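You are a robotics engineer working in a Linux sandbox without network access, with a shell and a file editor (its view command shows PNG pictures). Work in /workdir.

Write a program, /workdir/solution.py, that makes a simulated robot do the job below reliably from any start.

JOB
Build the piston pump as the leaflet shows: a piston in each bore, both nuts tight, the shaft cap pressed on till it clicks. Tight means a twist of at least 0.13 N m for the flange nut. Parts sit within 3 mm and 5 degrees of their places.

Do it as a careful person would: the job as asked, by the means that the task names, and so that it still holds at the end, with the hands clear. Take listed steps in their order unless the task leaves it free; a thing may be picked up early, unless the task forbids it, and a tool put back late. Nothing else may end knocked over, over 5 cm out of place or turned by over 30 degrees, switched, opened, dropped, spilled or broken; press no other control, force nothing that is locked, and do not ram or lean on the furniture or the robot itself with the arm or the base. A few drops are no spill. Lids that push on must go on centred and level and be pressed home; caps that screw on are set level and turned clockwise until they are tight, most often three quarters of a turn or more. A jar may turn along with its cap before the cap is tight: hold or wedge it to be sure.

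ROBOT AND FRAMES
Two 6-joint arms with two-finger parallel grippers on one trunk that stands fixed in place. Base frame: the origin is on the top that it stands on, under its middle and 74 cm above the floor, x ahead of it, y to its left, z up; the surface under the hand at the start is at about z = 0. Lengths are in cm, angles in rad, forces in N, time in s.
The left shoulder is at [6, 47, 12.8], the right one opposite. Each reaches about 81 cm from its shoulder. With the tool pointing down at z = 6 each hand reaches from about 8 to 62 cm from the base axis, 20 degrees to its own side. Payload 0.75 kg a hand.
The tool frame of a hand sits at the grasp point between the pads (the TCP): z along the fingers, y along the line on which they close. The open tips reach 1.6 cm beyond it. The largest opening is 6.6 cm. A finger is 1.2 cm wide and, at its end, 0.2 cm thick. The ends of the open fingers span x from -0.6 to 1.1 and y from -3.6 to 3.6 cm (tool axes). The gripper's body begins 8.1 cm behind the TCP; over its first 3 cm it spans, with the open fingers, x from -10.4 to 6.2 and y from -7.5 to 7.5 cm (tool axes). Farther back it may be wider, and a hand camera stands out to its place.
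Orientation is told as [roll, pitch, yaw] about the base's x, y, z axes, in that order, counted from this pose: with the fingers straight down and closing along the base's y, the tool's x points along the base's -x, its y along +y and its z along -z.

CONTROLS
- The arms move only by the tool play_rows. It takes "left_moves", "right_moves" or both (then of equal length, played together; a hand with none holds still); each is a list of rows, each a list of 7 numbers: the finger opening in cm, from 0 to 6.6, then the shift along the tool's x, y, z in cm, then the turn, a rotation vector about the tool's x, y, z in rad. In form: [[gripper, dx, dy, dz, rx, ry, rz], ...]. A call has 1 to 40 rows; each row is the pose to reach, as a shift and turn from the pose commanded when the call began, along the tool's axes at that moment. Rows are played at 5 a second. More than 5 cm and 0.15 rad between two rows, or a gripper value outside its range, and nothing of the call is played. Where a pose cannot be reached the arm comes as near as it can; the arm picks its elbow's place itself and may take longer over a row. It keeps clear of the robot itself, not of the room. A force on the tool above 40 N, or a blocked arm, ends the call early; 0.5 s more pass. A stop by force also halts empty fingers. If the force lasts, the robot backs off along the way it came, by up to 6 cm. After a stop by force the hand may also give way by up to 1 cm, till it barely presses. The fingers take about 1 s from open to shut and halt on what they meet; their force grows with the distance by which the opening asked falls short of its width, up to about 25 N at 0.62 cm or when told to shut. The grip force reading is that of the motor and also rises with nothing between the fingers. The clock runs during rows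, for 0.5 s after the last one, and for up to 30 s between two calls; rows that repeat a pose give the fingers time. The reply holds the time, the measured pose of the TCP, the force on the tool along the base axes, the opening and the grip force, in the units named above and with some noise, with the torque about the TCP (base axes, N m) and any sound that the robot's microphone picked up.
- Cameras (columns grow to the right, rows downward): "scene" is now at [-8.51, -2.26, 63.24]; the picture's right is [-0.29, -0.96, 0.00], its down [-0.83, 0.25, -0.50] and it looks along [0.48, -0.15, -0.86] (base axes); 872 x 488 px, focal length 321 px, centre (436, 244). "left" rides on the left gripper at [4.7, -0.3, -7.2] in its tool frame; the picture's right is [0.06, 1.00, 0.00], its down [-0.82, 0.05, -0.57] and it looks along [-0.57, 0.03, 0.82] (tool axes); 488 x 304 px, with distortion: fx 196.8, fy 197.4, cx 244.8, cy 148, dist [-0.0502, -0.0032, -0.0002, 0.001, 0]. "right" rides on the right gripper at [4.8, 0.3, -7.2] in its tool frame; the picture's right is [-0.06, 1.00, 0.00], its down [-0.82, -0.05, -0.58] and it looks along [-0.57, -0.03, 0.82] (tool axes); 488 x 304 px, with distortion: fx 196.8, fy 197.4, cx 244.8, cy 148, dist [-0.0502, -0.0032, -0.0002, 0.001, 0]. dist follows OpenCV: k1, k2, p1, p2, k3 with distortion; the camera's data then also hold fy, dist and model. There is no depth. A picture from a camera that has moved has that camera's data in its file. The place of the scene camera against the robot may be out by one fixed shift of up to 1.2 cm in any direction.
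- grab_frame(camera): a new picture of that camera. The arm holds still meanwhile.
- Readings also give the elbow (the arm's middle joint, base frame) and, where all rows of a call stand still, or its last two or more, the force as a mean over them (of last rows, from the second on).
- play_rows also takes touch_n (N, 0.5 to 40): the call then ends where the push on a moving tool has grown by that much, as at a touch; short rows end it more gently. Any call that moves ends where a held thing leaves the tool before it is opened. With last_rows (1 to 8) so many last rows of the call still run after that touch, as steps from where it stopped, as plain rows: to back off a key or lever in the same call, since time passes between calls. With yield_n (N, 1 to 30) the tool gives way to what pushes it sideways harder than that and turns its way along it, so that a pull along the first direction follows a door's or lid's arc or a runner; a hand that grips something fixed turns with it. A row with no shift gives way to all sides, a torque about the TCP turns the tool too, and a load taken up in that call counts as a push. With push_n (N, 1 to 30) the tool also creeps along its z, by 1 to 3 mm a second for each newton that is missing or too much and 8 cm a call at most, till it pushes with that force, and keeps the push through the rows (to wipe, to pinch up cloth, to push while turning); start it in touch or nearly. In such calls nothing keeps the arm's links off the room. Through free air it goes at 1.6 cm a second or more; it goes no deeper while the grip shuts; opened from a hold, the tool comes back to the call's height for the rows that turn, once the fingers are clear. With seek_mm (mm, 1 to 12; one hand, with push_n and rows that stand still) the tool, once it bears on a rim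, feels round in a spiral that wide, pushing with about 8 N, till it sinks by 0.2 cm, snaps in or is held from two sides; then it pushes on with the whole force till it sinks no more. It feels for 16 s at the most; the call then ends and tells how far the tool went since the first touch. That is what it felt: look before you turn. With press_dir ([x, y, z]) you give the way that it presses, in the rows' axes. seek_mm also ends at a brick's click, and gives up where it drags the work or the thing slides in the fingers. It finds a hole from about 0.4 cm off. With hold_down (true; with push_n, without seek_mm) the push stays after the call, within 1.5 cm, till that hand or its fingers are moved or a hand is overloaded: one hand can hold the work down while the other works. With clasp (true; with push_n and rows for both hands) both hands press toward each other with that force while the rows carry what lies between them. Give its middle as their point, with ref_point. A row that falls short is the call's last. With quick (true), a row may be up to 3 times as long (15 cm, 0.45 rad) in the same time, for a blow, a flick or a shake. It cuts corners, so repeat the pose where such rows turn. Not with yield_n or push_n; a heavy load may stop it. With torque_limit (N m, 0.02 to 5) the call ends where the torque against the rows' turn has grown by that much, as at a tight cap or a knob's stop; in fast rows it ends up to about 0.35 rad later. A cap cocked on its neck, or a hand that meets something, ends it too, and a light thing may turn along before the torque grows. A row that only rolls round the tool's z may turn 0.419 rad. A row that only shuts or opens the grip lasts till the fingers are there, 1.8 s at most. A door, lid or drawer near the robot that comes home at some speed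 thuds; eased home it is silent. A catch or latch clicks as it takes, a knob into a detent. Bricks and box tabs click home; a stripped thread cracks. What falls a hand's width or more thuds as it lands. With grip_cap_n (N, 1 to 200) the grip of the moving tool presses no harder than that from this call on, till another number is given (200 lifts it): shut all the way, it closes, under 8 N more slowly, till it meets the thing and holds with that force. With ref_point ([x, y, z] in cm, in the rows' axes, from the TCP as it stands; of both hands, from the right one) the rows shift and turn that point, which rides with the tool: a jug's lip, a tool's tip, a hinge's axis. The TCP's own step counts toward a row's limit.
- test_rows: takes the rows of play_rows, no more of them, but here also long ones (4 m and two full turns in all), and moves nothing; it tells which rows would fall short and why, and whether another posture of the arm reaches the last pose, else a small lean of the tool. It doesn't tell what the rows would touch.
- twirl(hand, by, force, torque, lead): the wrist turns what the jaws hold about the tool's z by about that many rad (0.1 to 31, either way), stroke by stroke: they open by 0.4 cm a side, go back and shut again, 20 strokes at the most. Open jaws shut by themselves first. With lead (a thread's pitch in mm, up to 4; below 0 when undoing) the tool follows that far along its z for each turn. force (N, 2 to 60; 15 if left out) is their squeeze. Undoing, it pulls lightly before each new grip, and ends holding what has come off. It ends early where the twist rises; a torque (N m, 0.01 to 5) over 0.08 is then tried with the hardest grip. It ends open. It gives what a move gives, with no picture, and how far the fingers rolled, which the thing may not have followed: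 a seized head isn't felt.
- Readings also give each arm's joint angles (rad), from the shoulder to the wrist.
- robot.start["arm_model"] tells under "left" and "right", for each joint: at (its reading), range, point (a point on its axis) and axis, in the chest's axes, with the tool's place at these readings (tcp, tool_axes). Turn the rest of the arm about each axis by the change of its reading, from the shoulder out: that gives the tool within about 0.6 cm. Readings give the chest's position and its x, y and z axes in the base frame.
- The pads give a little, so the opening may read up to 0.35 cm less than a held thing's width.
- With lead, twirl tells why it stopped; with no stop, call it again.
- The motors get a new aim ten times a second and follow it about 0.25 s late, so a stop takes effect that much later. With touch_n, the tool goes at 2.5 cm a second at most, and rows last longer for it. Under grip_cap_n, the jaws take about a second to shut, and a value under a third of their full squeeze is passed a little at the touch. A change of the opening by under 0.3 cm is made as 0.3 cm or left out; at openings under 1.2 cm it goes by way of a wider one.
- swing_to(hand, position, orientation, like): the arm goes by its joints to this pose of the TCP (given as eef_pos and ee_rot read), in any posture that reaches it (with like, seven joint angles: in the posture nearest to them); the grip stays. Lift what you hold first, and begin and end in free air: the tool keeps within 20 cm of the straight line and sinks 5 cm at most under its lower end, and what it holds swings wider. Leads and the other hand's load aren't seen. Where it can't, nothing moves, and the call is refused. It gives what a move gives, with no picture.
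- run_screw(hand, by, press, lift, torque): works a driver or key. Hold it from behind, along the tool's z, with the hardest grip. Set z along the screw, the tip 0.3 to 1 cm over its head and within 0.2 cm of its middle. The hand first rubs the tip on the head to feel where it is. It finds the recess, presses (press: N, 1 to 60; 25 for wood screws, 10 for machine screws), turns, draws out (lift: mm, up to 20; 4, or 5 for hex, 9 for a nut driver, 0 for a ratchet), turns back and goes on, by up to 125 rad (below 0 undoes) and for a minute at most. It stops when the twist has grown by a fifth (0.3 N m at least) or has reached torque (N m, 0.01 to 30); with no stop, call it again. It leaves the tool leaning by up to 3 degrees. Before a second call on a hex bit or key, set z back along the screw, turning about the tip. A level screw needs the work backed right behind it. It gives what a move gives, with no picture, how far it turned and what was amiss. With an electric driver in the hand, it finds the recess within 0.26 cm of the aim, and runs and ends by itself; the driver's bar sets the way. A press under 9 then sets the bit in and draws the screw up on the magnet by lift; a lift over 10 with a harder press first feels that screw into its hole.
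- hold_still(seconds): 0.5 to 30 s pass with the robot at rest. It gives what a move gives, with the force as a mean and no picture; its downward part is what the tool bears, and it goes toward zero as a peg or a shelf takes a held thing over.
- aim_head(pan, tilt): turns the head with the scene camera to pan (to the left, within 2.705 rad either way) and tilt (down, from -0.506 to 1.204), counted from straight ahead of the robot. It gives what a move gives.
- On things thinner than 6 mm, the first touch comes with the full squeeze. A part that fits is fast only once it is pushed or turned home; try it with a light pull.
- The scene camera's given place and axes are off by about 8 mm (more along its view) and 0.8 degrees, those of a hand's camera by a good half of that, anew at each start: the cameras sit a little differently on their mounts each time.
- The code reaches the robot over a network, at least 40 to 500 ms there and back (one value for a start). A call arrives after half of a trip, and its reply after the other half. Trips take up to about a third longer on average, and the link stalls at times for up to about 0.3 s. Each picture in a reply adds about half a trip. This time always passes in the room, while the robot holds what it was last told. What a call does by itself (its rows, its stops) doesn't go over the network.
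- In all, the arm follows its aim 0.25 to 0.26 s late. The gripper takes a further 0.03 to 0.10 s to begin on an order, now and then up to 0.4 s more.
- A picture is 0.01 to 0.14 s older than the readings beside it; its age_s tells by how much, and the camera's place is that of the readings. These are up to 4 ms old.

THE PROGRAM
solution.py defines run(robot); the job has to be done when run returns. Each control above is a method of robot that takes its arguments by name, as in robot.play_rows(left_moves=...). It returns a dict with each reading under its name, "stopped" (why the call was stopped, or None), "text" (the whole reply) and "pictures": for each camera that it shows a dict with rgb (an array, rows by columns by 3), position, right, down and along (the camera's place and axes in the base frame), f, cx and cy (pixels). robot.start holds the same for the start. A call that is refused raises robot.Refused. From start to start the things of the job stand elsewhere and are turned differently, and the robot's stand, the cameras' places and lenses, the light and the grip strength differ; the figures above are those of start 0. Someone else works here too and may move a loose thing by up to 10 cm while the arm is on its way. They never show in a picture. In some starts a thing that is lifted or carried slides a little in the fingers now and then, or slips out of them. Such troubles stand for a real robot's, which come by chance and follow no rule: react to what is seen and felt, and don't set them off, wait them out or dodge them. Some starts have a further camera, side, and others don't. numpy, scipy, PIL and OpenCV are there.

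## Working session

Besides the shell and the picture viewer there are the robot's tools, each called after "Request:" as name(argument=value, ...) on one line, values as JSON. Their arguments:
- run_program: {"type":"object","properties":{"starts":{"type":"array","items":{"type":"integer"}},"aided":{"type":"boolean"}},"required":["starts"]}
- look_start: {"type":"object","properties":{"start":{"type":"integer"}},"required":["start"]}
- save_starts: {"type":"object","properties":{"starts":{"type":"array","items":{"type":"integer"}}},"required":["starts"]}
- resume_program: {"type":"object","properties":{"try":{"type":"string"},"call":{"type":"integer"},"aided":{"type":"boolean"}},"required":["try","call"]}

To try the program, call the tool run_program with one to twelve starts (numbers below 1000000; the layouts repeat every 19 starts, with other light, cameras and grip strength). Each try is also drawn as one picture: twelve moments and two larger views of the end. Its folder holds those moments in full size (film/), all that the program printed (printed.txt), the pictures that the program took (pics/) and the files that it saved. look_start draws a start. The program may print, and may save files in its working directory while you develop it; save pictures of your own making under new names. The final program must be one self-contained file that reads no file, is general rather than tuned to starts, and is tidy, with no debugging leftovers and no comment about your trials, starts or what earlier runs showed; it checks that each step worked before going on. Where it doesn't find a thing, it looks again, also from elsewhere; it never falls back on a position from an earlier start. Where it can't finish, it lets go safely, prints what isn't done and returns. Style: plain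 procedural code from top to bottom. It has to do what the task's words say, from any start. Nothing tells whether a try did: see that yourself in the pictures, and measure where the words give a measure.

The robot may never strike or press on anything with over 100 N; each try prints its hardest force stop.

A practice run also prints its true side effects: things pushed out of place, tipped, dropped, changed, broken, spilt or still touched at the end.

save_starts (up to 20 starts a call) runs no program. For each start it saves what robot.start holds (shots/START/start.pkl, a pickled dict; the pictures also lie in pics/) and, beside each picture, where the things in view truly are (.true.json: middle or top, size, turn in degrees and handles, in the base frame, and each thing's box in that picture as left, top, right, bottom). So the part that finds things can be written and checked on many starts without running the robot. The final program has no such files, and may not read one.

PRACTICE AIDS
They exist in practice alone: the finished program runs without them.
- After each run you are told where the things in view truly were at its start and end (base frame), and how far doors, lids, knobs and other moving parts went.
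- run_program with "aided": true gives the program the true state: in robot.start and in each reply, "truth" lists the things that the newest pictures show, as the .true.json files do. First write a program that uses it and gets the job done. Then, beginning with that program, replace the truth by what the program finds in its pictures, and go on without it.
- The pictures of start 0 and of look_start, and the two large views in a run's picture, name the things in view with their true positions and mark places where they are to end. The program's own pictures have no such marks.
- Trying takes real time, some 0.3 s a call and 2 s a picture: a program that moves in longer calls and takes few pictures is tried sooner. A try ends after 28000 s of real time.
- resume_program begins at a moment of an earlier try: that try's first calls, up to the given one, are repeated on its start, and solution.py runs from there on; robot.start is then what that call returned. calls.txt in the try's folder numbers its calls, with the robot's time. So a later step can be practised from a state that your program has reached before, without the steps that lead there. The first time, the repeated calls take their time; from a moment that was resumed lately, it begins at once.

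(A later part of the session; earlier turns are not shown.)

```bash
cd /workdir/dev; cat src/e_plan.py
```

```text
# ---------------------------------------------------------------- planning grips and ways

TIP = np.array([0.37, 0, 1.63])
TILTS = (0, 0.15, 0.3, 0.45, 0.6)
FAR_TILTS = (*TILTS, 0.75, 0.9)
RIGHTING_TILTS = (-0.7, 0.85, -0.85, 1.0)
SPINS = np.arange(ROUND) * TURN / ROUND
SAFE_HEIGHT = 12.5


def hull_points(opening):
    """Points all over the gripper, in the tool's frame."""
    points = [grid(np.linspace(-3, 3, 5), np.linspace(-7.5, 7.5, 13), (-8.1, -11)),
              grid((-10.8, -8, -5.5), (-2.5, 0, 2.5), (-10.2, -12.5, -15)), grid((6.6, 4), (-1.5, 1.5), (-7.2, -10)),
              grid((-3, 3), (-3, 3), (-14, -17, -20, -23))]
    for back in (0, 0.5, 1, 1.7, 2.5, 3.3, 4.2, 5.2, 6.2, 7.4, 8.6):
        across = np.linspace(max(-0.122 - 0.366 * back, -2.5), 0.875 + 0.197 * back, 3 + int(back / 2))
        for side in (1, -1):
            points.append(grid(across, side * (opening / 2 + np.array([0.1 * back, 0.21 + 0.44 * back])), (TIP[2] - back,)))
    return np.vstack(points)


def held_points(hand):
    name = ARMS[hand]['held']
    return moved(BODIES[name]['pose'], edges_of(name, np.array([99, 0, 0]))[::3, :3])


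def obstacles(without=()):
    """The solids of all things that stand in the room, with the table and the robot's own column and feet."""
    names = [name for name in BODIES if name not in without and BODIES[name]['parent'] not in HANDS]
    fixed = solid([(0, 0, 1, 0)]) + rod(5.5, 0, 3) + rod(3.5, 0, 70, -1)
    for arm in ARMS.values():
        fixed += rod(10.5, 0, 5, *arm['shoulder'][:2]) + rod(7.5, 0, 17, *arm['shoulder'][:2])
    return np.concatenate([pieces_of(fixed, 'solid'), solids_of(names, np.eye(4))])


def clearance(points, solids):
    middle = points.mean(0)
    near = (solids[..., :3] @ middle - solids[..., 3]).max(1) < norm(points - middle, axis=1).max() + 4
    solids = solids[near].astype(np.float32)
    gaps = points.astype(np.float32) @ solids[..., :3].reshape(-1, 3).T - solids[..., 3].ravel()
    return gaps.reshape(len(points), -1, FACES).max(2).min(initial=4)


def arm_clearance(hand, q):
    """How far the forearm stays from the leaflet, the only thing that is tall enough to be in its way."""
    if 'leaflet' not in BODIES:
        return 4
    points = links(hand, q)[1]
    return clearance(np.linspace(points[2], points[3], 8), solids_of(['leaflet'], np.eye(4)) + (0, 0, 0, 3))


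def is_lying(pose):
    return lean_of(pose) > 1


def grip_on(name, source, spin, tilt):
    """The tool's pose in the frame of the part that it grips. The fingertips stay off the table."""
    pinch, depth = part_of(name).pinch, part_of(name).depth
    if is_lying(source):
        depth = 0.4
    elif source[2, 3] < 1 or not BODIES[name]['parent']:
        depth = min(depth, pinch - 0.08)
    if kind_of(name) == 'nut':
        spin, pinch = spin + TURN / 12, pinch + 0.3 * tilt * (not is_lying(source))
    return tool_pose((0, 0, pinch), spin, tilt) @ frame((0, 0, depth) - TIP)


def awkwardness(hand, tool, rise, points, solids):
    """The cost of working at a pose and straight above it: infinite if it is out of reach or something is in the way."""
    postures = [motor_angles(hand, raised(tool, height)) for height in (0, rise)]
    if not all(in_range(q, 0.06) for q in postures) or abs(tool[2, 1]) > 0.1:
        return np.inf
    gap = min(clearance(moved(raised(tool, height), points), solids) for height in (0, rise / 2, rise))
    cramped = clearance(moved(tool, points[points[:, 2] < -2]), solids)
    if gap < -0.05 or min(arm_clearance(hand, q) for q in postures) < 0.5:
        return np.inf
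    return (4 * max(0, 0.5 - gap) + 2 * max(0, 1.5 - cramped) + 3 * max(0, 1.0 - postures[1][2])
            + 0.15 * postures[0][5] ** 2 + 0.3 * abs(postures[0][3]))


def strain(name, hand, tool):
    """By how many cm a heavy part is too far out for the shoulder to raise it with ease."""
    return max(0, range_from(hand, moved(tool, np.array([0, 0, -11]))) - 52) * (name in ('barrel', 'housing'))


def easiest(choices, rise, opening, without):
    """Of several lists of tool poses, the one that is easiest for one of the hands, with that hand."""
    solids, points = obstacles(without), hull_points(opening)
    costs = [(max(awkwardness(hand, tool, rise, points, solids) for tool in tools) + 4 * lean_of(tools[0] @ POINTING_DOWN)
              + 0.5 * (hand != STATE['busy']), hand, tools) for hand in HANDS for tools in choices]
    cost, hand, tools = min(costs, key=lambda choice: choice[0])
    if cost == np.inf:
        raise Stuck(f'the {without[0]} is out of reach')
    return hand, tools


def plan_move(name, source, seat):
    """The best way to take a part from a pose to a seat: the cost, the hand, the grip and the part's turn on the seat."""
    part, goal, rise = part_of(name), raised(seat_pose(seat), seat.release), headroom(name, seat) - seat.release + 2.6
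    solids, points = obstacles([name]), hull_points(part.opening)
    lift = max(4, part.height - part.pinch + 3.3)
    turns = np.subtract.outer(np.arange(ROUND), np.arange(ROUND)) % (ROUND // part.symmetry)
    # A nut is best held by its flats, and the housing so that its ears do not hide the base from the camera.
    likings = {'nut': np.where(np.arange(ROUND) % 7, 2.5, 0), 'housing': 0.8 * np.abs(np.cos(SPINS))}
    liking = likings.get(None if is_lying(source) else kind_of(name), 0 * SPINS)
    best = np.inf, None, None, None
    for tilt in RIGHTING_TILTS if is_lying(source) else TILTS if seat.carrier else FAR_TILTS:
        for hand in HANDS if best[0] > 2 * abs(tilt) else ():
            grips = [grip_on(name, source, spin, tilt) for spin in SPINS]
            taking = liking + [awkwardness(hand, source @ grip, lift, points, solids) + 0.4 * strain(name, hand, source @ grip)
                               for grip in grips]
            if min(taking) < best[0]:
                putting = [awkwardness(hand, goal @ grip, rise, points, solids) + 0.3 * strain(name, hand, goal @ grip) ** 2
                           if strain(name, hand, goal @ grip) < 3.5 else np.inf for grip in grips]
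                costs = np.where((turns == 0) | (kind_of(name) == 'nut'), np.add.outer(taking, putting), np.inf) + 2 * abs(tilt)
                take, put = np.unravel_index(costs.argmin(), costs.shape)
                if costs[take, put] < best[0]:
                    best = costs[take, put], hand, grips[take], upright(yaw=SPINS[put] - SPINS[take])
    return best


def within_reach(hand, tool):
    """Joint angles for a pose; where it is too far or too high, with the fingers tilted away from the shoulder."""
    across = np.array([*polar(1, bearing_from(hand, tool[:3, 3]) - TURN / 4), 0])
    for tilt in np.arange(0, 1.2, 0.05):
        q = motor_angles(hand, frame(tool[:3, 3], across * tilt) @ frame(-tool[:3, 3]) @ tool)
        if in_range(q, 0.08):
            break
    return np.clip(q, LOWEST + 0.08, HIGHEST - 0.08)


def through(postures):
    legs = [np.linspace(a, b, 2 + int(np.abs(b - a).max() / 0.04))[1:] for a, b in zip(postures, postures[1:])]
    return np.vstack([postures[0], *legs])


def way_to(hand, tool):
    """The lowest way to a pose that is clear of everything. A long way also passes over all that may have been moved."""
    arm = ARMS[hand]
    points, solids = hull_points(max(arm['opening'], arm['width'])), obstacles()
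    if arm['held']:
        points = np.vstack([points, held_points(hand)])
    ends = pose_of(hand), tool
    lowest = 0 if norm((ends[0] - tool)[:2, 3]) < 5 else SAFE_HEIGHT + moved(tool, np.zeros(3))[2] - moved(tool, points)[:, 2].min()
    ways = []
    for height in [lowest] + [height for height in (12, 16, 20, 25, 31, 38, 45) if height > lowest]:
        for pull in (0, 0.35):
            vias = []
            for end in ends:
                inward = (arm['shoulder'] - end[:3, 3]) * (1, 1, 0) * pull * (range_from(hand, end[:3, 3]) > 34)
                high = raised(end, max(0, height - end[2, 3]))
                vias.append([within_reach(hand, high), within_reach(hand, frame(inward) @ high)])
            path = through([arm['q'], *vias[0], *vias[1][::-1], within_reach(hand, tool)])
            tools = [true_tool(hand, q) for q in path]
            away = [min(norm(pose[:3, 3] - end[:3, 3]) for end in ends) for pose in tools]
            spare = min(min(clearance(moved(pose, points), solids), arm_clearance(hand, q)) - min(2.0, 0.3 * distance)
                        for pose, q, distance in zip(tools, path, away))
            if spare > 0:
                return path
            ways.append((spare, path))
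    return max(ways, key=lambda way: way[0])[1]


def travel(hand, tool):
    """Goes from one pose in free air to another, after the other arm has made room."""
    arm, other = ARMS[hand], HANDS[hand == 'left']
    if STATE['busy'] == other:
        park(other)
    STATE['busy'] = hand
    for _ in range(3):
        if not arm['in step']:
            get_in_step(hand)
        path = way_to(hand, tool)
        follow(hand, timed(hand, path, 3.0))
        short = norm((true_tool(hand, path[-1]) - pose_of(hand))[:3, 3])
        if short < 1.8:
            return
        arm['in step'] = False
        slide(hand, raised(pose_of(hand), 2))
    if short > 5:
        raise Stuck(f'the {hand} arm is blocked')


def heave(hand):
    """Raises a part that is too heavy for the shoulder so far out: the elbow lifts it and the wrist draws it in first."""
    arm = ARMS[hand]
    for _ in range(24):
        q = arm['command'].copy()
        q[[1, 2, 4]] = arm['q'][1] - 0.09, max(0.35, 1.75 - 1.6 * arm['q'][1]), min(q[4] + 0.22, 2.08)
        send(hand, np.linspace(arm['command'], q, 5)[1:])
        if arm['q'][1] < 0.55:
            break
    arm['in step'] = False


def park(hand):
    travel(hand, tool_pose(ARMS[hand]['shoulder'] * (1, 1, 0) + (26, 0, 36), 0))
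    STATE['busy'] = None


# ---------------------------------------------------------------- fine moves
# Small moves stick and jerk. A dive from above, with shoulder, elbow and wrist all sliding, misses its aim by much the
# same amount each time, so the miss is learned and trimmed away. After a dive the arm creeps on downward, smoothly.

def miss(hand, goal, point):
    """How far a point that rides with the tool is from where the goal would have it."""
    return moved(goal, point) - moved(pose_of(hand), point)


def lift_angles(hand, q, point):
    """The change of the joints that lifts a point of the tool straight up by 1 cm."""
    tool, points, axes = links(hand, q)
    motion = np.cross(axes, moved(tool, point) - points)
    change = np.array([0, -0.6, -1, 0, 0, 0])
    change[[0, 4]] = np.linalg.solve(motion[[0, 4], :2].T, -(change @ motion)[:2])
    return change / (change @ motion)[2]


def use_trim(hand, *place):
    """Goes on with the trim that was learned at this place."""
    arm = ARMS[hand]
    arm['trim'] = arm['trims'].setdefault(place, {'angles': np.zeros(6), 'dives': 0})
    arm['trim']['dives'] = min(arm['trim']['dives'], 2)


def dive(hand, goal, point, height=2.2, learn=True):
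    """Comes down onto a pose from this height above it."""
    arm, end = ARMS[hand], motor_angles(hand, goal)
    trim, lift = arm['trim'], lift_angles(hand, end, point)
    way = np.where(np.abs(lift) > 0.001, np.sign(lift), 0).astype(int)
    up, down = leads(hand, end)[[1 + way, 1 - way], np.arange(6)] + trim['angles']
    top = end + height * lift
    rising = timed(hand, straight(hand, pose_of(hand), true_tool(hand, top)), 1.3)
    falling = np.linspace(top, end, 2 + int(max(1, height / 0.8)))
    reply = send(hand, [*(rising + up), top + up, *(falling + down)])
    if learn and not reply['stopped']:
        trim['dives'] += 1
        trim['angles'] = np.clip(trim['angles'] + (end - arm['q']) / min(trim['dives'], 3), -0.03, 0.03)


def line_up(hand, goal, point, tolerance, height=2.2):
    """Dives onto a pose again and again until a point of the tool is where it should be."""
    for attempt in range(7):
        dive(hand, goal, point, height)
        if norm(miss(hand, goal, point) * (1, 1, 0.5)) < tolerance * (1 + attempt / 5):
            return True
    return False


def lower(hand, goal, speed=0.6):
    """Goes on straight down to a pose."""
    return follow(hand, timed(hand, straight(hand, pose_of(hand), goal), speed), ARMS[hand]['trim']['angles'])


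def push_down(hand, goal, point, overshoot):
    """Goes down to a pose in steps and makes up for the arm's lag. The soft arm pushes with some 9 N for each cm that
    it is asked to go beyond what stops it, so the overshoot limits the force. Gives the height that is left."""
    aside, lag, stalls, height, clicks = np.zeros(3), 0, 0, -miss(hand, goal, point)[2], STATE['clicks']
    for _ in range(30):
        wanted = max(0, height - 0.8)
        depth = min(overshoot, height - wanted + lag)
        reply = lower(hand, frame(aside) @ raised(goal, height - depth), 0.4)
        off = miss(hand, goal, point)
        gained, height = height + off[2], -off[2]
        stalls = stalls + 1 if gained < 0.05 else 0
        if height < 0.03 or stalls and depth == overshoot or stalls > 2 and height < 0.3:
            break
        if reply['stopped'] or STATE['clicks'] > clicks:
            break
        aside = np.clip(aside + 0.6 * off * (gained > 0.1), -0.3, 0.3) * (1, 1, 0)
        lag = np.clip(lag + 0.6 * (height - wanted) + 0.2 * (wanted == 0), 0, overshoot)
    return height


def sway(hand, width):
    """Swings the arm this far to either side, so that a ring which bears lightly on a rim can find its way in."""
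    arm = ARMS[hand]
    swing = (width / range_from(hand, pose_of(hand)[:3, 3]) + LEAD[1, 0]) * np.eye(6)[0]
    send(hand, [arm['command'] + share * swing for share in np.interp(np.arange(1, 23), (0, 5, 15, 22), (0, 1, -1, 0.4))])


def wait(seconds):
    return note(STATE['robot'].hold_still(seconds=seconds))
```

```bash
cd /workdir/dev; cat src/f_search.py
```

```text
# ---------------------------------------------------------------- looking round

# Places to look from: distance from the shoulder, and angle toward the middle.
LOOKOUTS = ((24, 15), (24, 55), (24, 90), (40, 62), (42, 38), (42, 14))
MORE_LOOKOUTS = ((38, 85), (30, 115), (30, -20), (52, 55), (54, 25))
HIGH = 36
FLAT = (0.3, 0.3, 0.05, 0.015, 0.015, 0.1)
LEANING = (0.4, 0.4, 0.8, 0.15, 0.15, 0.1)
LEANS = {'valve plate': (0, 0.35, 0.7), 'retainer': (0, 0.35, 0.7), 'thrust plate': (0, 0.35, 0.7),
         'piston': (1.51, 1.2), 'shaft': (TURN / 4, 1.3)}


def lookout(hand, distance, degrees):
    shoulder = ARMS[hand]['shoulder']
    heading = -np.sign(shoulder[1]) * np.radians(degrees)
    position = (*shoulder[:2] + polar(min(distance, 42), heading), HIGH)
    return tool_pose(position, heading, np.clip((distance - 30) / 45, 0, 0.55))


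def look_at(point, height, turn=0.0):
    """Takes a picture of a place from about this high over it, with the hand that has the better view."""
    solids, points, choices = obstacles(), hull_points(OPEN), []
    for hand in HANDS:
        heading = bearing_from(hand, point) + turn
        for back, tilt, more in grid(np.arange(-3, 37, 3), TILTS, (0, 8)):
            tool = tool_pose(point + (*polar(-back, heading), height + more), heading, tilt)
            _, down, ahead = moved(inv(tool @ MOUNTS[hand]), point)
            cost = 0.1 * np.hypot(down, ahead) + 4 * abs(np.arctan2(down, ahead) + 0.2) + tilt + 0.4 * (hand != STATE['busy'])
            if not choices or cost < min(choices, key=lambda choice: choice[0])[0]:
                choices.append((cost + awkwardness(hand, tool, 0, points, solids), hand, tool))
    _, hand, tool = min(choices, key=lambda choice: choice[0])
    ARMS[hand]['opening'] = OPEN
    travel(hand, tool)
    return look(hand)


def views_of_leads(names, tried):
    """Closer pictures of the places where something like these things was seen, while the things are missing."""
    while True:
        leads = [(merit, name, *point) for merit, name, point in STATE['leads']
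                 if name in names and name not in BODIES and not is_near(point, tried, 5) and not is_taken(point, name)]
        if not leads or len(tried) > 11:
            return
        _, name, *point = max(leads)
        tried.append(np.array(point))
        yield look_at(tried[-1], 24 if name in PAINTED else 16)


def views_round(point, names):
    """Pictures of a place and its surroundings, and then of all the table."""
    tried = []
    for offset in ((0, 0), (9, 0), (-9, 0), (0, 12), (0, -12)) if point is not None else ():
        yield look_at(point * (1, 1, 0) + (*offset, 0), 24)
        yield from views_of_leads(names, tried)
    for hand in sorted(HANDS, key=lambda hand: hand != STATE['busy']):
        for place in MORE_LOOKOUTS + LOOKOUTS:
            yield from views_of_leads(names, tried)
            travel(hand, lookout(hand, *place))
            yield look(hand)


def unexplained(view, height):
    """The view without the edges of known things, and without all that stands higher than this or hides it."""
    size, eye = view['valid'].shape, pose_of(view['camera'])[:3, 3]
    points = on_plane(view, np.mgrid[1.5:size[0]:4, 1.5:size[1]:4][::-1].reshape(2, -1).T, height)
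    solids = np.concatenate([obstacles()[1:], solids_of([view['hand'] + ' fingers'], np.eye(4))])
    free = in_work_area(points) & (norm((points - eye)[:, :2], axis=1) < 1.3 * eye[2])
    free &= ~np.concatenate([hidden(some, eye, solids, 0, 0.1) for some in np.array_split(points, 8)])
    mask = cv2.resize(free.reshape(-1, int(np.ceil((size[1] - 1.5) / 4))).astype(np.uint8), size[::-1])
    for name in filter(shape_of, BODIES):
        edges, pose = visible_edges(view, name)[0], relative(name, view['camera'])[0]
        dashes = np.stack([project(view, moved(pose, edges[:, :3] + reach * edges[:, 3:])) for reach in (-0.45, 0.45)], 1)
        cv2.polylines(mask, dashes.round().astype(np.int32), False, 0, 3)
    return {**view, 'fields': {0: view['fields'][0] * mask[..., None]}}


def corners_of(name):
    return np.vstack(pieces_of(shape_of_kind(name), 'edge'))[:, :3]


def leaning(name, lean):
    """A part's pose when it leans this much with its middle over the origin, and the edges that it then shows from above."""
    pose = frame(rotation=(0, lean, 0)) @ upright(z=-part_of(name).height / 2)
    place_body(name, None, pose, np.zeros(6))
    eye = moved(inv(pose), np.array([0, 0, 50]))
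    edges, own = edges_of(name, eye), solids_of([name], pose)
    drop_body(name)
    pose = raised(pose, -moved(pose, corners_of(name))[:, 2].min())
    edges = edges[~hidden(edges[:, :3], eye, own, 0.08, -0.01)]
    edges = carried(pose, edges if lean > 1 else circles_of(edges))
    edges = edges[np.abs(edges[:, 5]) < 0.8]
    gaps, spread = norm(edges[:, None, :2] - edges[:, :2], axis=2), [0]
    while len(spread) < 45 and gaps[spread].min(0).max() > 0.2:
        spread.append(gaps[spread].min(0).argmax())
    return pose, edges[spread]


def yellowness(colours):
    return (colours[..., 0] - colours[..., 2]) / (colours[..., 0] + colours[..., 2] + 20)


def piston_colours(view, pose, spots):
    """From 0 to 1: how clearly the picture shows a white streak that ends in a brass head at each spot."""
    marks = moved(pose, np.vstack([grid((0,), (0, -1, 1), (0.4, 1.2, 2.0, 2.8)), (0, 0, 3.8), (0, 0, 4.4)]))
    image = cv2.GaussianBlur(view['image'], (0, 0), 1.0)
    colours = np.concatenate([sample(image, project(view, seen_at(view, marks, some))) for some in np.array_split(spots, 1 + len(spots) // 9000)])
    white = colours[:, :12].min(2).reshape(-1, 3, 4)
    streak = np.clip((white[:, 0] - white[:, 1:].max(1)) / 45, -1, 1).mean(1)
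    return np.clip(streak, 0, 1) * np.clip(yellowness(colours[:, 12:]).mean(1) / 0.42, 0, 1) ** 2


def facing(view, lean, spots):
    """From 0 to 1: how well a leaning part would face the camera at each spot. Seen edge on, any line would do for it."""
    foot, top = seen_at(view, np.array([(0, 0, 0), about_y(lean * (lean < 1))[:, 2]]), spots).transpose(1, 0, 2)
    return np.clip(((foot - top) * foot).sum(1) / norm(foot, axis=1) * 5 - 2.8, 0, 1)


def fallen_guesses(view, name, near=None):
    """Poses in which a part may have come to rest, the likeliest first."""
    found = []
    for heights in ((0, 1.2), (3, 4)):
        bare = unexplained(view, heights[-1] + 0.7)
        busy = cv2.blur((norm(bare['fields'][0], axis=2) > 0.7).astype(np.float32), (19, 19))[::2, ::2] > 0.12
        for lean in LEANS.get(kind_of(name), (0, 0.4, TURN / 4)):
            pose, edges = leaning(name, lean)
            yaws = np.arange(0, TURN, TURN / (28 if lean > 1 else 10)) if lean else [0]
            for height in heights:
                points = on_plane(view, 2 * np.argwhere(busy)[:, ::-1], height + edges[:, 2].mean()) - (0, 0, edges[:, 2].mean())
                points = points if near is None else points[norm((points - near)[:, :2], axis=1) < 3.5]
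                if not len(points):
                    continue
                spots = np.c_[np.repeat(points, len(yaws), 0), np.tile(yaws, len(points))]
                likeness = piston_colours(view, pose, spots) if kind_of(name) == 'piston' else facing(view, lean, spots)
                spots, likeness = spots[likeness > 0.2], likeness[likeness > 0.2]
                scores = agreement(bare, edges, spots, 1.0) * np.sqrt(likeness)
                for _ in range(4):
                    if scores.max(initial=0) > 0.12:
                        spot = spots[scores.argmax()]
                        found.append((scores.max() - 0.02 * height - 0.05 * abs(np.sin(2 * lean)), upright(*spot) @ pose))
                        scores[norm(spots[:, :2] - spot[:2], axis=1) < 1.5] = 0
    return sorted(found, key=lambda guess: -guess[0])


def middle_of(name, pose):
    return moved(pose, np.array([0, 0, part_of(name).height / 2]))


def about_middle(name, doubt):
    pose = pose_of(name)
    return about(inv(pose) @ frame(middle_of(name, pose)), doubt)


def enter_fallen(name, pose, doubt):
    place_body(name, None, pose, np.full(6, 1e-3))
    loosen(name, about_middle(name, doubt))
    loosen(name, (0, 0, 0, 0, 0, 0.1 * (part_of(name).symmetry < ROUND)))


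def could_rest(name, pose):
    """Whether a fitted pose is near the seat that it was tried on, or else on something and not inside it."""
    if BODIES[name]['parent']:
        return abs((pose - pose_of(name))[2, 3]) < 0.7
    return -0.35 < clearance(moved(pose, corners_of(name)), obstacles([name])) < 0.7


def choose_place(view, name, places, least):
    """Enters a part that is missing at the likeliest of some places, if the picture shows it at any of them.
    Each place is a function that enters the part, with its arguments and a weight."""
    best, bar, before = None, 7, evidence(view)
    for weight, place, *arguments in places:
        place(name, *arguments)
        found = best_fit(view, name)
        if found['merit'] > least and found['share'] > 0.25:
            score = weight * (evidence_with(view, name, found) - before)
            if score > bar and could_rest(name, pose_of(view['camera']) @ found['pose']):
                best, bar = (place, arguments, found), score + 2
        drop_body(name)
    if best:
        place, arguments, found = best
        place(name, *arguments)
        take_in(name, view['camera'], found['pose'], found['cov'])
    return best is not None


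def roughness(view, name, height):
    """How grooved the shaft looks from this height up. Its foot is splined."""
    points = moved(relative(name, view['camera'])[0], grid((-0.3, 0, 0.3), (-0.3, 0, 0.3), height + np.linspace(0, 1.8, 9)))
    return np.abs(sample(cv2.Laplacian(view['image'].mean(2), -1), project(view, points)[None])).mean()


def find_fallen(view, name, point):
    """Enters a part that lies near a point in a close picture: flat on what is under it, or else leaning anyhow."""
    edges = np.vstack(pieces_of(shape_of_kind(name), 'edge'))
    edges, guesses, flat, askew = edges[edges[:, 2] > 0], fallen_guesses(view, name, point), [], []
    for score, pose in guesses[:10]:
        spun = [pose @ upright(yaw=spin) for spin in np.arange(0, TURN / part_of(name).symmetry, 0.08)]
        pose = max(spun, key=lambda turned: agreement(view, carried(turned, edges), np.zeros((1, 4)), 1.0)[0])
        if score > 0.6 * guesses[0][0]:
            askew.append((0.7 if kind_of(name) in SLIM else 0.9, enter_fallen, pose, LEANING))
            if abs(np.sin(2 * lean_of(pose))) < 0.2 and abs(clearance(moved(pose, corners_of(name)), obstacles())) < 0.3:
                flat.append((1, enter_fallen, pose, FLAT))
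    found = choose_place(view, name, flat + askew, 0.42)
    if found and name == 'shaft' and roughness(view, name, 8.6) > roughness(view, name, 0.4):
        enter_fallen(name, pose_of(name) @ frame((0, 0, 10.8), (np.pi, 0, 0)), FLAT)
    return found


def hunt(view, name, tried):
    """Looks for a part that has fallen. It counts as found when two close pictures from different sides agree."""
    for score, pose in fallen_guesses(view, name)[:20]:
        point = middle_of(name, pose)
        if score > 0.25 and not is_near(point, tried, 3):
            tried.append(point)
            for turn in (0, 0.9, -0.9):
                view = look_at(point, 8, turn)
                survey(view)
                if name in BODIES and track(view, name, about_middle(name, FLAT if kind_of(name) in SLIM else LEANING)):
                    return True
                lose(name)
                if not find_fallen(view, name, point):
                    break
    lose(name)
    return False


def shows_brass(view, seat):
    """In outline, the head of a piston that is home hardly differs from its empty hole. In colour it does."""
    head = moved(relative(seat.carrier, view['camera'])[0] @ seat.pose, grid((-0.25, 0.25), (-0.25, 0.25), (4.7,)))
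    colours = sample(view['image'], project(view, head)[None])[0]
    return yellowness(colours).min() > 0.15 and colours[:, 0].min() > 80


def find_on_seat(view, name, seat, home=False):
    """Looks for a part that is home or, unless it must be, at any height on the way there. Near the top it may lean."""
    if name in BODIES:
        lose(name)
    refit_round(view, seat)
    top = seat.gate - 0.3
    places = [(1, place_body, seat.carrier, seat.pose, SEATED)]
    for height in () if home else np.linspace(0, top, 1 + int(np.ceil(top)))[1:]:
        places.append((0.8, place_body, seat.carrier, raised(seat.pose, height), GUIDED if seat.release and height < top else PERCHED))
    if not choose_place(view, name, places, 0.4) and kind_of(name) == 'piston' and shows_brass(view, seat):
        place_body(name, seat.carrier, seat.pose, SEATED)
    return name in BODIES


def rack_of(name):
    return next((rack for rack, parts in RACKS.items() if name in parts), None)


def vacancies(name):
    """The places on a part's rack that are made for its kind and are not known to be taken."""
    rack = rack_of(name)
    taken = [BODIES[other]['pose'][:3, 3] for other in children(rack)]
    return [frame(position) for other, position in RACKS[rack].items()
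            if kind_of(other) == kind_of(name) and not is_near(np.array(position), taken, 1)]


def find(name, seat=None):
    """Finds a thing that is missing: one that was not seen yet, was moved, or has fallen."""
    rack, last, tried = rack_of(name), STATE['last_seen'].get(name), []
    if seat and last is not None and is_near(last, [seat_pose(seat)[:3, 3]], 5):
        top = seat_pose(seat)[:3, 3] + (0, 0, part_of(name).height)
        if any(find_on_seat(look_at(top, seat.gate + 4, turn), name, seat) for turn in (0, 0.8)):
            return
    for view in views_round(last, (name, rack)):
        survey(view)
        if name in BODIES:
            return
        if rack in BODIES and choose_place(view, name, [(1, place_body, rack, pose, IN_RACK) for pose in vacancies(name)], 0.55):
            return
        if (rack in BODIES or name not in (*STATE['stock'], *PAINTED)) and hunt(view, name, tried):
            STATE['stock'].discard(name)
            return
    raise Stuck(f'the {name} was not found')


def look_round():
    """Finds the base, the racks, the loose parts and the leaflet."""
    views = []
    for hand in HANDS:
        fit(view_of(hand, STATE['robot'].start['pictures'][hand]), hand + ' fingers')
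        start = pose_of(hand)
        rising = [within_reach(hand, raised(start, height)) for height in np.linspace(0, max(1, HIGH - start[2, 3]), 6)[1:]]
        follow(hand, timed(hand, through([ARMS[hand]['q'], *rising, motor_angles(hand, lookout(hand, 26, 0))]), 3.0))
        get_in_step(hand)
    for hand in HANDS:
        for place in LOOKOUTS:
            follow(hand, timed(hand, through([ARMS[hand]['q'], motor_angles(hand, lookout(hand, *place))]), 3.0))
            views.append(look(hand))
            survey(views[-1])
        follow(hand, timed(hand, through([ARMS[hand]['q'], motor_angles(hand, lookout(hand, 26, 0))]), 3.0))
    if 'base' not in BODIES:
        find('base')
        views.append(look_at(pose_of('base')[:3, 3], 30))
    face_base(views)
    find_leaflet(views)
    for name in LANDMARKS:
        if name not in BODIES:
            find(name)
```

```bash
cd /workdir/dev; cat src/g_work.py
```

```text
# ---------------------------------------------------------------- taking and putting

IN_GRIP = np.array([0.05, 0.03, 0.06, 0.012, 0.03, 0.015])
SAGGED = (0.03, 0.03, 0.6, 0.005, 0.005, 0.005)
SLIPPED = (0.3, 0.03, 0.5, 0.02, 0.2, 0.06)
IN_PLACE = np.array([0.05, 0.05, 0.03, 0.008, 0.008, 0.03])
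ASKEW = (0.25, 0.25, 0.4, 0.08, 0.08, 0.1)
PLAY = {'shaft': (0.5, 0.5, 1, 2.5, 2.5, 1), 'piston': (1.5, 1.5, 2, 8, 8, 0.1), 'nut': (1, 1, 2, 3, 3, 3)}
# How far a part is pushed past what stops it. A harder push would turn the thin plates in the fingers.
OVERSHOOT = {'valve plate': 0.7, 'thrust plate': 0.7, 'piston': 1.15, 'bearing': 2.6, 'nut': 0.8, 'cap': 2.0}
SOCKETS = {'piston rack': 1.8, 'shaft rack': 2.8}
# Where to aim, try after try, ahead and aside of a seat: the camera tells least well how far ahead a part is.
RETRIES = ((0, 0), (-0.1, 0), (0.1, 0), (0, 0.1), (0, -0.1), (-0.2, 0), (0.2, 0))
# A place for a part: what carries it, its pose on that, the height over it at which it meets the first rim, and the
# height at which it is let go if it is then pressed or screwed home.
Seat = namedtuple('Seat', 'carrier pose gate release', defaults=[0])


def resting_pose(name):
    pose = pose_of(name)
    return pose if lean_of(pose) > 0.12 else levelled(pose)


def seat_pose(seat):
    return levelled(pose_of(seat.carrier)) @ seat.pose


def off_seat(name, seat):
    return inv(seat.pose) @ relative(name, seat.carrier)[0]


def on_pump(name):
    return name in BODIES and BODIES[name]['parent'] in ('base', 'barrel')


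def refit_round(view, seat):
    """Fits what carries a seat, and on the pump also the parts that guide the next ones."""
    if seat.carrier in RACKS:
        track(view, seat.carrier, NUDGED)
    else:
        guides = 'retainer' if on_pump('retainer') else 'collar', 'barrel', 'shaft', 'housing'
        for name in ('base', *filter(on_pump, guides)):
            fit(view, name, 0.5)


def loosen_pump():
    for name in filter(on_pump, ('retainer', 'barrel', 'shaft')):
        loosen(name, IN_PLACE * (0.5, 0.5, 0, 0.5, 0.5, 2 if name == 'retainer' else 0.5))


def check_place(hand, name):
    """Makes sure that a part still stands where it was seen."""
    view, parent = look(hand), BODIES[name]['parent']
    fit(view, hand + ' fingers')
    if parent in RACKS and visible_edges(view, parent)[1] > 0.2 and not track(view, parent, NUDGED):
        raise Mishap(parent)
    if not track(view, name, NUDGED * (0.4 if parent else 1)):
        raise Mishap(name)


def check_hold(name, share, seat=None):
    """Sees how a part sits in the fingers, and where it is against its seat."""
    view, pose = look(BODIES[name]['parent']), pose_of(name)
    if seat:
        refit_round(view, seat)
    pads = inv(BODIES[name]['pose']) @ frame(TIP - (0, 0, part_of(name).depth))
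    loosen(name, about(pads, IN_GRIP * share))
    return track(view, name, about(inv(pose) @ frame(pose[:3, 3]), SAGGED), about(pads, SLIPPED))


def take(name, hand, grip):
    arm, part = ARMS[hand], part_of(name)

    def above(height):
        return raised(resting_pose(name) @ grip, height)
    clear = 1.3 if is_lying(pose_of(name)) else part.height - part.pinch + part.depth
    arm['opening'] = part.opening
    # A tilted hand has to stand back to see the part.
    height, pointing = max(clear + 3.2, SAFE_HEIGHT - moved(above(0), TIP)[2]), above(0)[:3, 2]
    back = max(0, height / -pointing[2] - 4 / (norm(pointing[:2]) + 1e-6)) * (above(0)[2, 0] < 0)
    travel(hand, frame(pointing * (-back, -back, 0)) @ above(height))
    check_place(hand, name)
    if back:
        travel(hand, above(clear + 3.2))
    use_trim(hand, 'take', BODIES[name]['parent'] or name)
    dive(hand, above(clear + 1.0), TIP)
    check_place(hand, name)
    line_up(hand, above(0.08), TIP, 0.11, max(2.2, clear + 1))
    set_grip(hand, 0)
    if abs(arm['width'] + 0.1 - part.width) > 0.33:
        raise Mishap(name)
    held = inv(pose_of(hand)) @ pose_of(name)
    place_body(name, hand, frame((0, -moved(held, np.array([0, 0, part.pinch]))[1], 0)) @ held, np.zeros(6))
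    arm['held'] = name
    STATE['stock'].discard(name)
    if strain(name, hand, pose_of(hand)) > 2.5:
        heave(hand)
    else:
        slide(hand, raised(pose_of(hand), 4.0), 1.0)
    check_hold(name, 1)


def aim(name, seat, height):
    """The tool's pose that holds a part this high over its seat, in line with what guides it there."""
    pose = raised(seat_pose(seat), height)
    if seat.carrier == 'barrel' and on_pump('shaft'):
        shaft = pose_of('shaft')
        pose[:2, 3] = (shaft[:3, 3] + shaft[:3, 2] * min(10.8, pose[2, 3] - shaft[2, 3]))[:2]
    elif seat.carrier == 'barrel' and name == 'retainer':
        pose[:2, 3] = pose_of('collar')[:2, 3]
    elif seat.carrier == 'barrel' and kind_of(name) == 'piston':
        holes = moved(pose_of('retainer'), np.array([(*polar(BORE_CIRCLE, k * TURN / 7), 0.4) for k in range(7)]))
        pose[:2, 3] += 0.7 * (holes[norm(holes - pose[:3, 3], axis=1).argmin()] - pose[:3, 3])[:2]
    return pose @ inv(BODIES[name]['pose'])


def foot_of(name):
    return BODIES[name]['pose'][:3, 3]


def retainer_tilt(name):
    """The retainer rocks on its collar under the lightest touch, so its tilt tells when a piston bears on it."""
    view, cov = look(BODIES[name]['parent']), STATE['cov'].copy()
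    x, y = relative(name, 'retainer')[0][:2, 3]
    pivot = upright(yaw=np.arctan2(y, x)) @ upright(1.49)
    loosen('retainer', about(pivot, (0.04, 0.04, 0.005, 0.02, 0.1, 0.03)))
    found = best_fit(view, 'retainer')
    STATE['cov'] = cov
    if found['merit'] < 0.4:
        return 1.0
    return twist(inv(relative('retainer', view['camera'])[0] @ pivot) @ found['pose'] @ pivot)[4]


def stand_piston(name, seat):
    """Sets a piston's foot into the mouth of its hole. The arm's own creep does the last millimetres."""
    hand, goal = BODIES[name]['parent'], aim(name, seat, seat.release)
    outward = np.array([*polar(0.2, bearing_from(hand, goal[:3, 3])), 1])
    line_up(hand, frame(0.3 * outward) @ goal, foot_of(name), 0.055)
    for _ in range(10):
        height = -miss(hand, goal, foot_of(name))[2]
        if height < -0.06 or height < 0.14 and retainer_tilt(name) > 0.03:
            break
        wait(np.clip((height - 0.1) * 20, 1, 4))


def has_entered(name, seat, lean):
    """Whether a part is on its seat, or far enough in to be pressed or screwed home."""
    off = off_seat(name, seat)
    return norm(off[:2, 3]) < 0.4 and off[2, 3] < max(seat.release + 0.33, seat.gate - 0.55 if seat.release else 0) and lean_of(off) < lean


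def insert(name, seat):
    """Lines a part up over the first rim on its way, dives through it and goes on down."""
    hand, bottom, gripped = BODIES[name]['parent'], max(seat.release, 0.1), BODIES[name]['pose']
    # The arm gives way forward under load. That frees a ring that was aimed short, and jams one that went too far.
    short = 0 if kind_of(name) == 'piston' else 0.035
    for attempt, (ahead, aside) in enumerate(RETRIES):
        offset = frame(about_z(bearing_from(hand, pose_of(name)[:3, 3])) @ (ahead - short, aside, 0))
        line_up(hand, offset @ aim(name, seat, seat.gate + 0.3), foot_of(name), 0.07 if seat.gate else 0.3)
        dive(hand, offset @ aim(name, seat, max(seat.gate - 0.6, bottom - 0.05)), foot_of(name), learn=False)
        if off_seat(name, seat)[2, 3] > bottom + 0.1 and name == 'retainer':
            sway(hand, 0.16)
        elif off_seat(name, seat)[2, 3] > bottom + 0.1:
            overshoot = OVERSHOOT.get(kind_of(name), 1.2) * (1 + 0.08 * attempt)
            push_down(hand, offset @ aim(name, seat, bottom), foot_of(name), overshoot)
        sure = check_hold(name, 0.5) or off_seat(name, seat)[2, 3] < bottom + 0.2
        if sure and has_entered(name, seat, 0.15):
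            return
        slide(hand, raised(pose_of(hand), seat.gate + 1.2 - off_seat(name, seat)[2, 3]), 1.0)
        if not ARMS[hand]['in step']:
            get_in_step(hand)
        loosen_pump()
        if not check_hold(name, 1, seat) or lean_of(inv(gripped) @ BODIES[name]['pose']) > 0.3:
            break
    raise Mishap(name)


def let_go(hand, opening, rise):
    ARMS[hand]['held'] = None
    set_grip(hand, opening)
    slide(hand, raised(pose_of(hand), rise), 1.0)


def headroom(name, seat):
    """How high over its seat a part has to come in: the housing passes over the whole shaft."""
    return 12.4 if name == 'housing' and seat.carrier else seat.gate


def check_rest(hand, name, seat):
    """Sees how a part has come to rest."""
    view = look(hand)
    if seat.carrier:
        fit(view, 'base' if on_pump(name) else seat.carrier, 0.5)
    seen = track(view, name, ASKEW)
    refit_round(view, seat)
    return seen and off_seat(name, seat)[2, 3] > -0.5


def put(name, seat):
    hand, entry = BODIES[name]['parent'], headroom(name, seat)
    travel(hand, aim(name, seat, entry + 3.0))
    check_hold(name, 0.25, seat)
    use_trim(hand, 'put', kind_of(name), seat.carrier)
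    dive(hand, aim(name, seat, entry + 0.9), foot_of(name))
    check_hold(name, 0 if kind_of(name) == 'piston' else 0.25, seat)
    if entry > seat.gate:
        lower(hand, aim(name, seat, seat.gate + 1.0), 0.6)
        check_hold(name, 0.25, seat)
    if kind_of(name) == 'piston' and seat.release > seat.gate - 0.5:
        stand_piston(name, seat)
    else:
        insert(name, seat)
    height = max(seat.release, off_seat(name, seat)[2, 3] - 0.15) if seat.release else 0
    doubt = IN_PLACE * PLAY.get(kind_of(name), 1) if seat.carrier else (0.3, 0.3, 0.02, 0.002, 0.002, 0.05)
    place_body(name, seat.carrier, raised(seat.pose, height), doubt)
    part = part_of(name)
    let_go(hand, part.opening, part.height - part.pinch + 3)
    loosen_pump()
    seen = seat.release or check_rest(hand, name, seat)
    if entry - height > 4.5:
        slide(hand, raised(pose_of(hand), entry - height - 2), 1.0)
    if not seen:
        raise Mishap(name)


def carry(name, seat):
    """Takes a part to a seat with one hand, if one can reach both. Tells whether it could."""
    cost, hand, grip, turn = plan_move(name, resting_pose(name), seat)
    if cost < np.inf:
        take(name, hand, grip)
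        put(name, seat._replace(pose=seat.pose @ turn))
    return cost < np.inf


def free_spots(name):
    """Poses on the table with room round them. Those that are roomy and near to both arms come first."""
    solids, corners, spots = obstacles([name])[1:], corners_of(name)[::3], []
    for position in grid(np.arange(14, 57, 3), np.arange(-42, 43, 3), (0,)):
        for yaw in (0, TURN / 4) if part_of(name).symmetry == 2 else (0,):
            spot = upright(*position, yaw)
            room = clearance(moved(spot, corners), solids)
            if norm(position) > 20 and room > 1.5:
                spots.append((max(range_from(hand, position) for hand in HANDS) - 4 * room, spot))
    return [spot for _, spot in sorted(spots, key=lambda spot: spot[0])]


def hand_over(name, seat):
    """Stands a part on the table, at the place from which it is taken on to its seat most easily. Tells whether it could."""
    ways = []
    for spot in free_spots(name):
        cost = plan_move(name, resting_pose(name), Seat(None, spot, 0))[0]
        cost += plan_move(name, spot, seat)[0] if cost < np.inf else 0
        ways += [(cost, spot)] if cost < np.inf else []
        if len(ways) == 6:
            break
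    return bool(ways) and carry(name, Seat(None, min(ways, key=lambda way: way[0])[1], 0))


def stand_up(name, seat):
    """Stands a part up that has toppled: a slim one in its socket, any other on the table.
    Where it lies too awkwardly for that, it is first laid down in the open."""
    rack, source = rack_of(name), pose_of(name)
    if kind_of(name) not in SLIM and hand_over(name, seat):
        lose(name)
    elif kind_of(name) not in SLIM or rack not in BODIES or not carry(name, Seat(rack, vacancies(name)[0], SOCKETS[rack])):
        tools = [[source @ grip_on(name, source, spin, tilt)] for spin in SPINS for tilt in (-1.9, -1.6, -1.3, 1.3, 1.6, 1.9)]
        hand, (tool,) = easiest(tools, 4, part_of(name).opening, [name])
        take(name, hand, inv(source) @ tool)
        recover(name)


def set_down(hand):
    """Sets what a hand holds on the table, as upright as the arm can hold it."""
    name, here = ARMS[hand]['held'], pose_of(hand)[:3, 3]
    solids, points = obstacles([name]), np.vstack([hull_points(ARMS[hand]['width'] + 1), held_points(hand)])
    tools = [tool_pose(spot[:3, 3], bearing_from(hand, spot[:3, 3]), tilt)
             for spot in free_spots(name)[::2] for tilt in (*FAR_TILTS, -0.3, -0.6, -0.8)]
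    tools = [raised(tool, 0.1 - moved(tool, points)[:, 2].min()) for tool in tools]
    tool = min(tools, key=lambda tool: awkwardness(hand, tool, 3, points, solids) + 0.03 * norm(tool[:3, 3] - here)
               + 6 * lean_of(tool @ BODIES[name]['pose']))
    travel(hand, raised(tool, 4))
    use_trim(hand, 'set down')
    push_down(hand, tool, TIP, 0.7)


def recover(name):
    """Gets the hand clear after a mishap, and forgets the thing that it happened to."""
    hand = STATE['busy']
    if ARMS[hand]['held'] and not has_let_slip(hand):
        try:
            set_down(hand)
        except Mishap:
            pass
    lose(name)
    if name in STATE['stock'] and rack_of(name):
        STATE['stock'].discard(name)
        lose(rack_of(name))
    let_go(hand, max(ARMS[hand]['opening'], min(OPEN, ARMS[hand]['width'] + 1.2)), 4.0)
    loosen_pump()


def is_seated(name, seat):
    turned = name in ('valve plate', 'retainer') and abs(wrapped(yaw_of(off_seat(name, seat)), TURN / part_of(name).symmetry)) > 0.08
    return on_pump(name) and not turned and has_entered(name, seat, 0.2 if kind_of(name) == 'piston' else 0.09)


def install(name, seat):
    """Brings a part to its seat, from wherever it is or gets to."""
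    for _ in range(10):
        try:
            if name not in BODIES:
                find(name, seat)
            if is_seated(name, seat):
                return
            if is_lying(pose_of(name)):
                stand_up(name, seat)
            elif not carry(name, seat) and not hand_over(name, seat):
                raise Stuck(f'the {name} is out of reach')
        except Mishap as mishap:
            recover(mishap.args[0])
    raise Stuck(f'the {name} does not stay in place')
```

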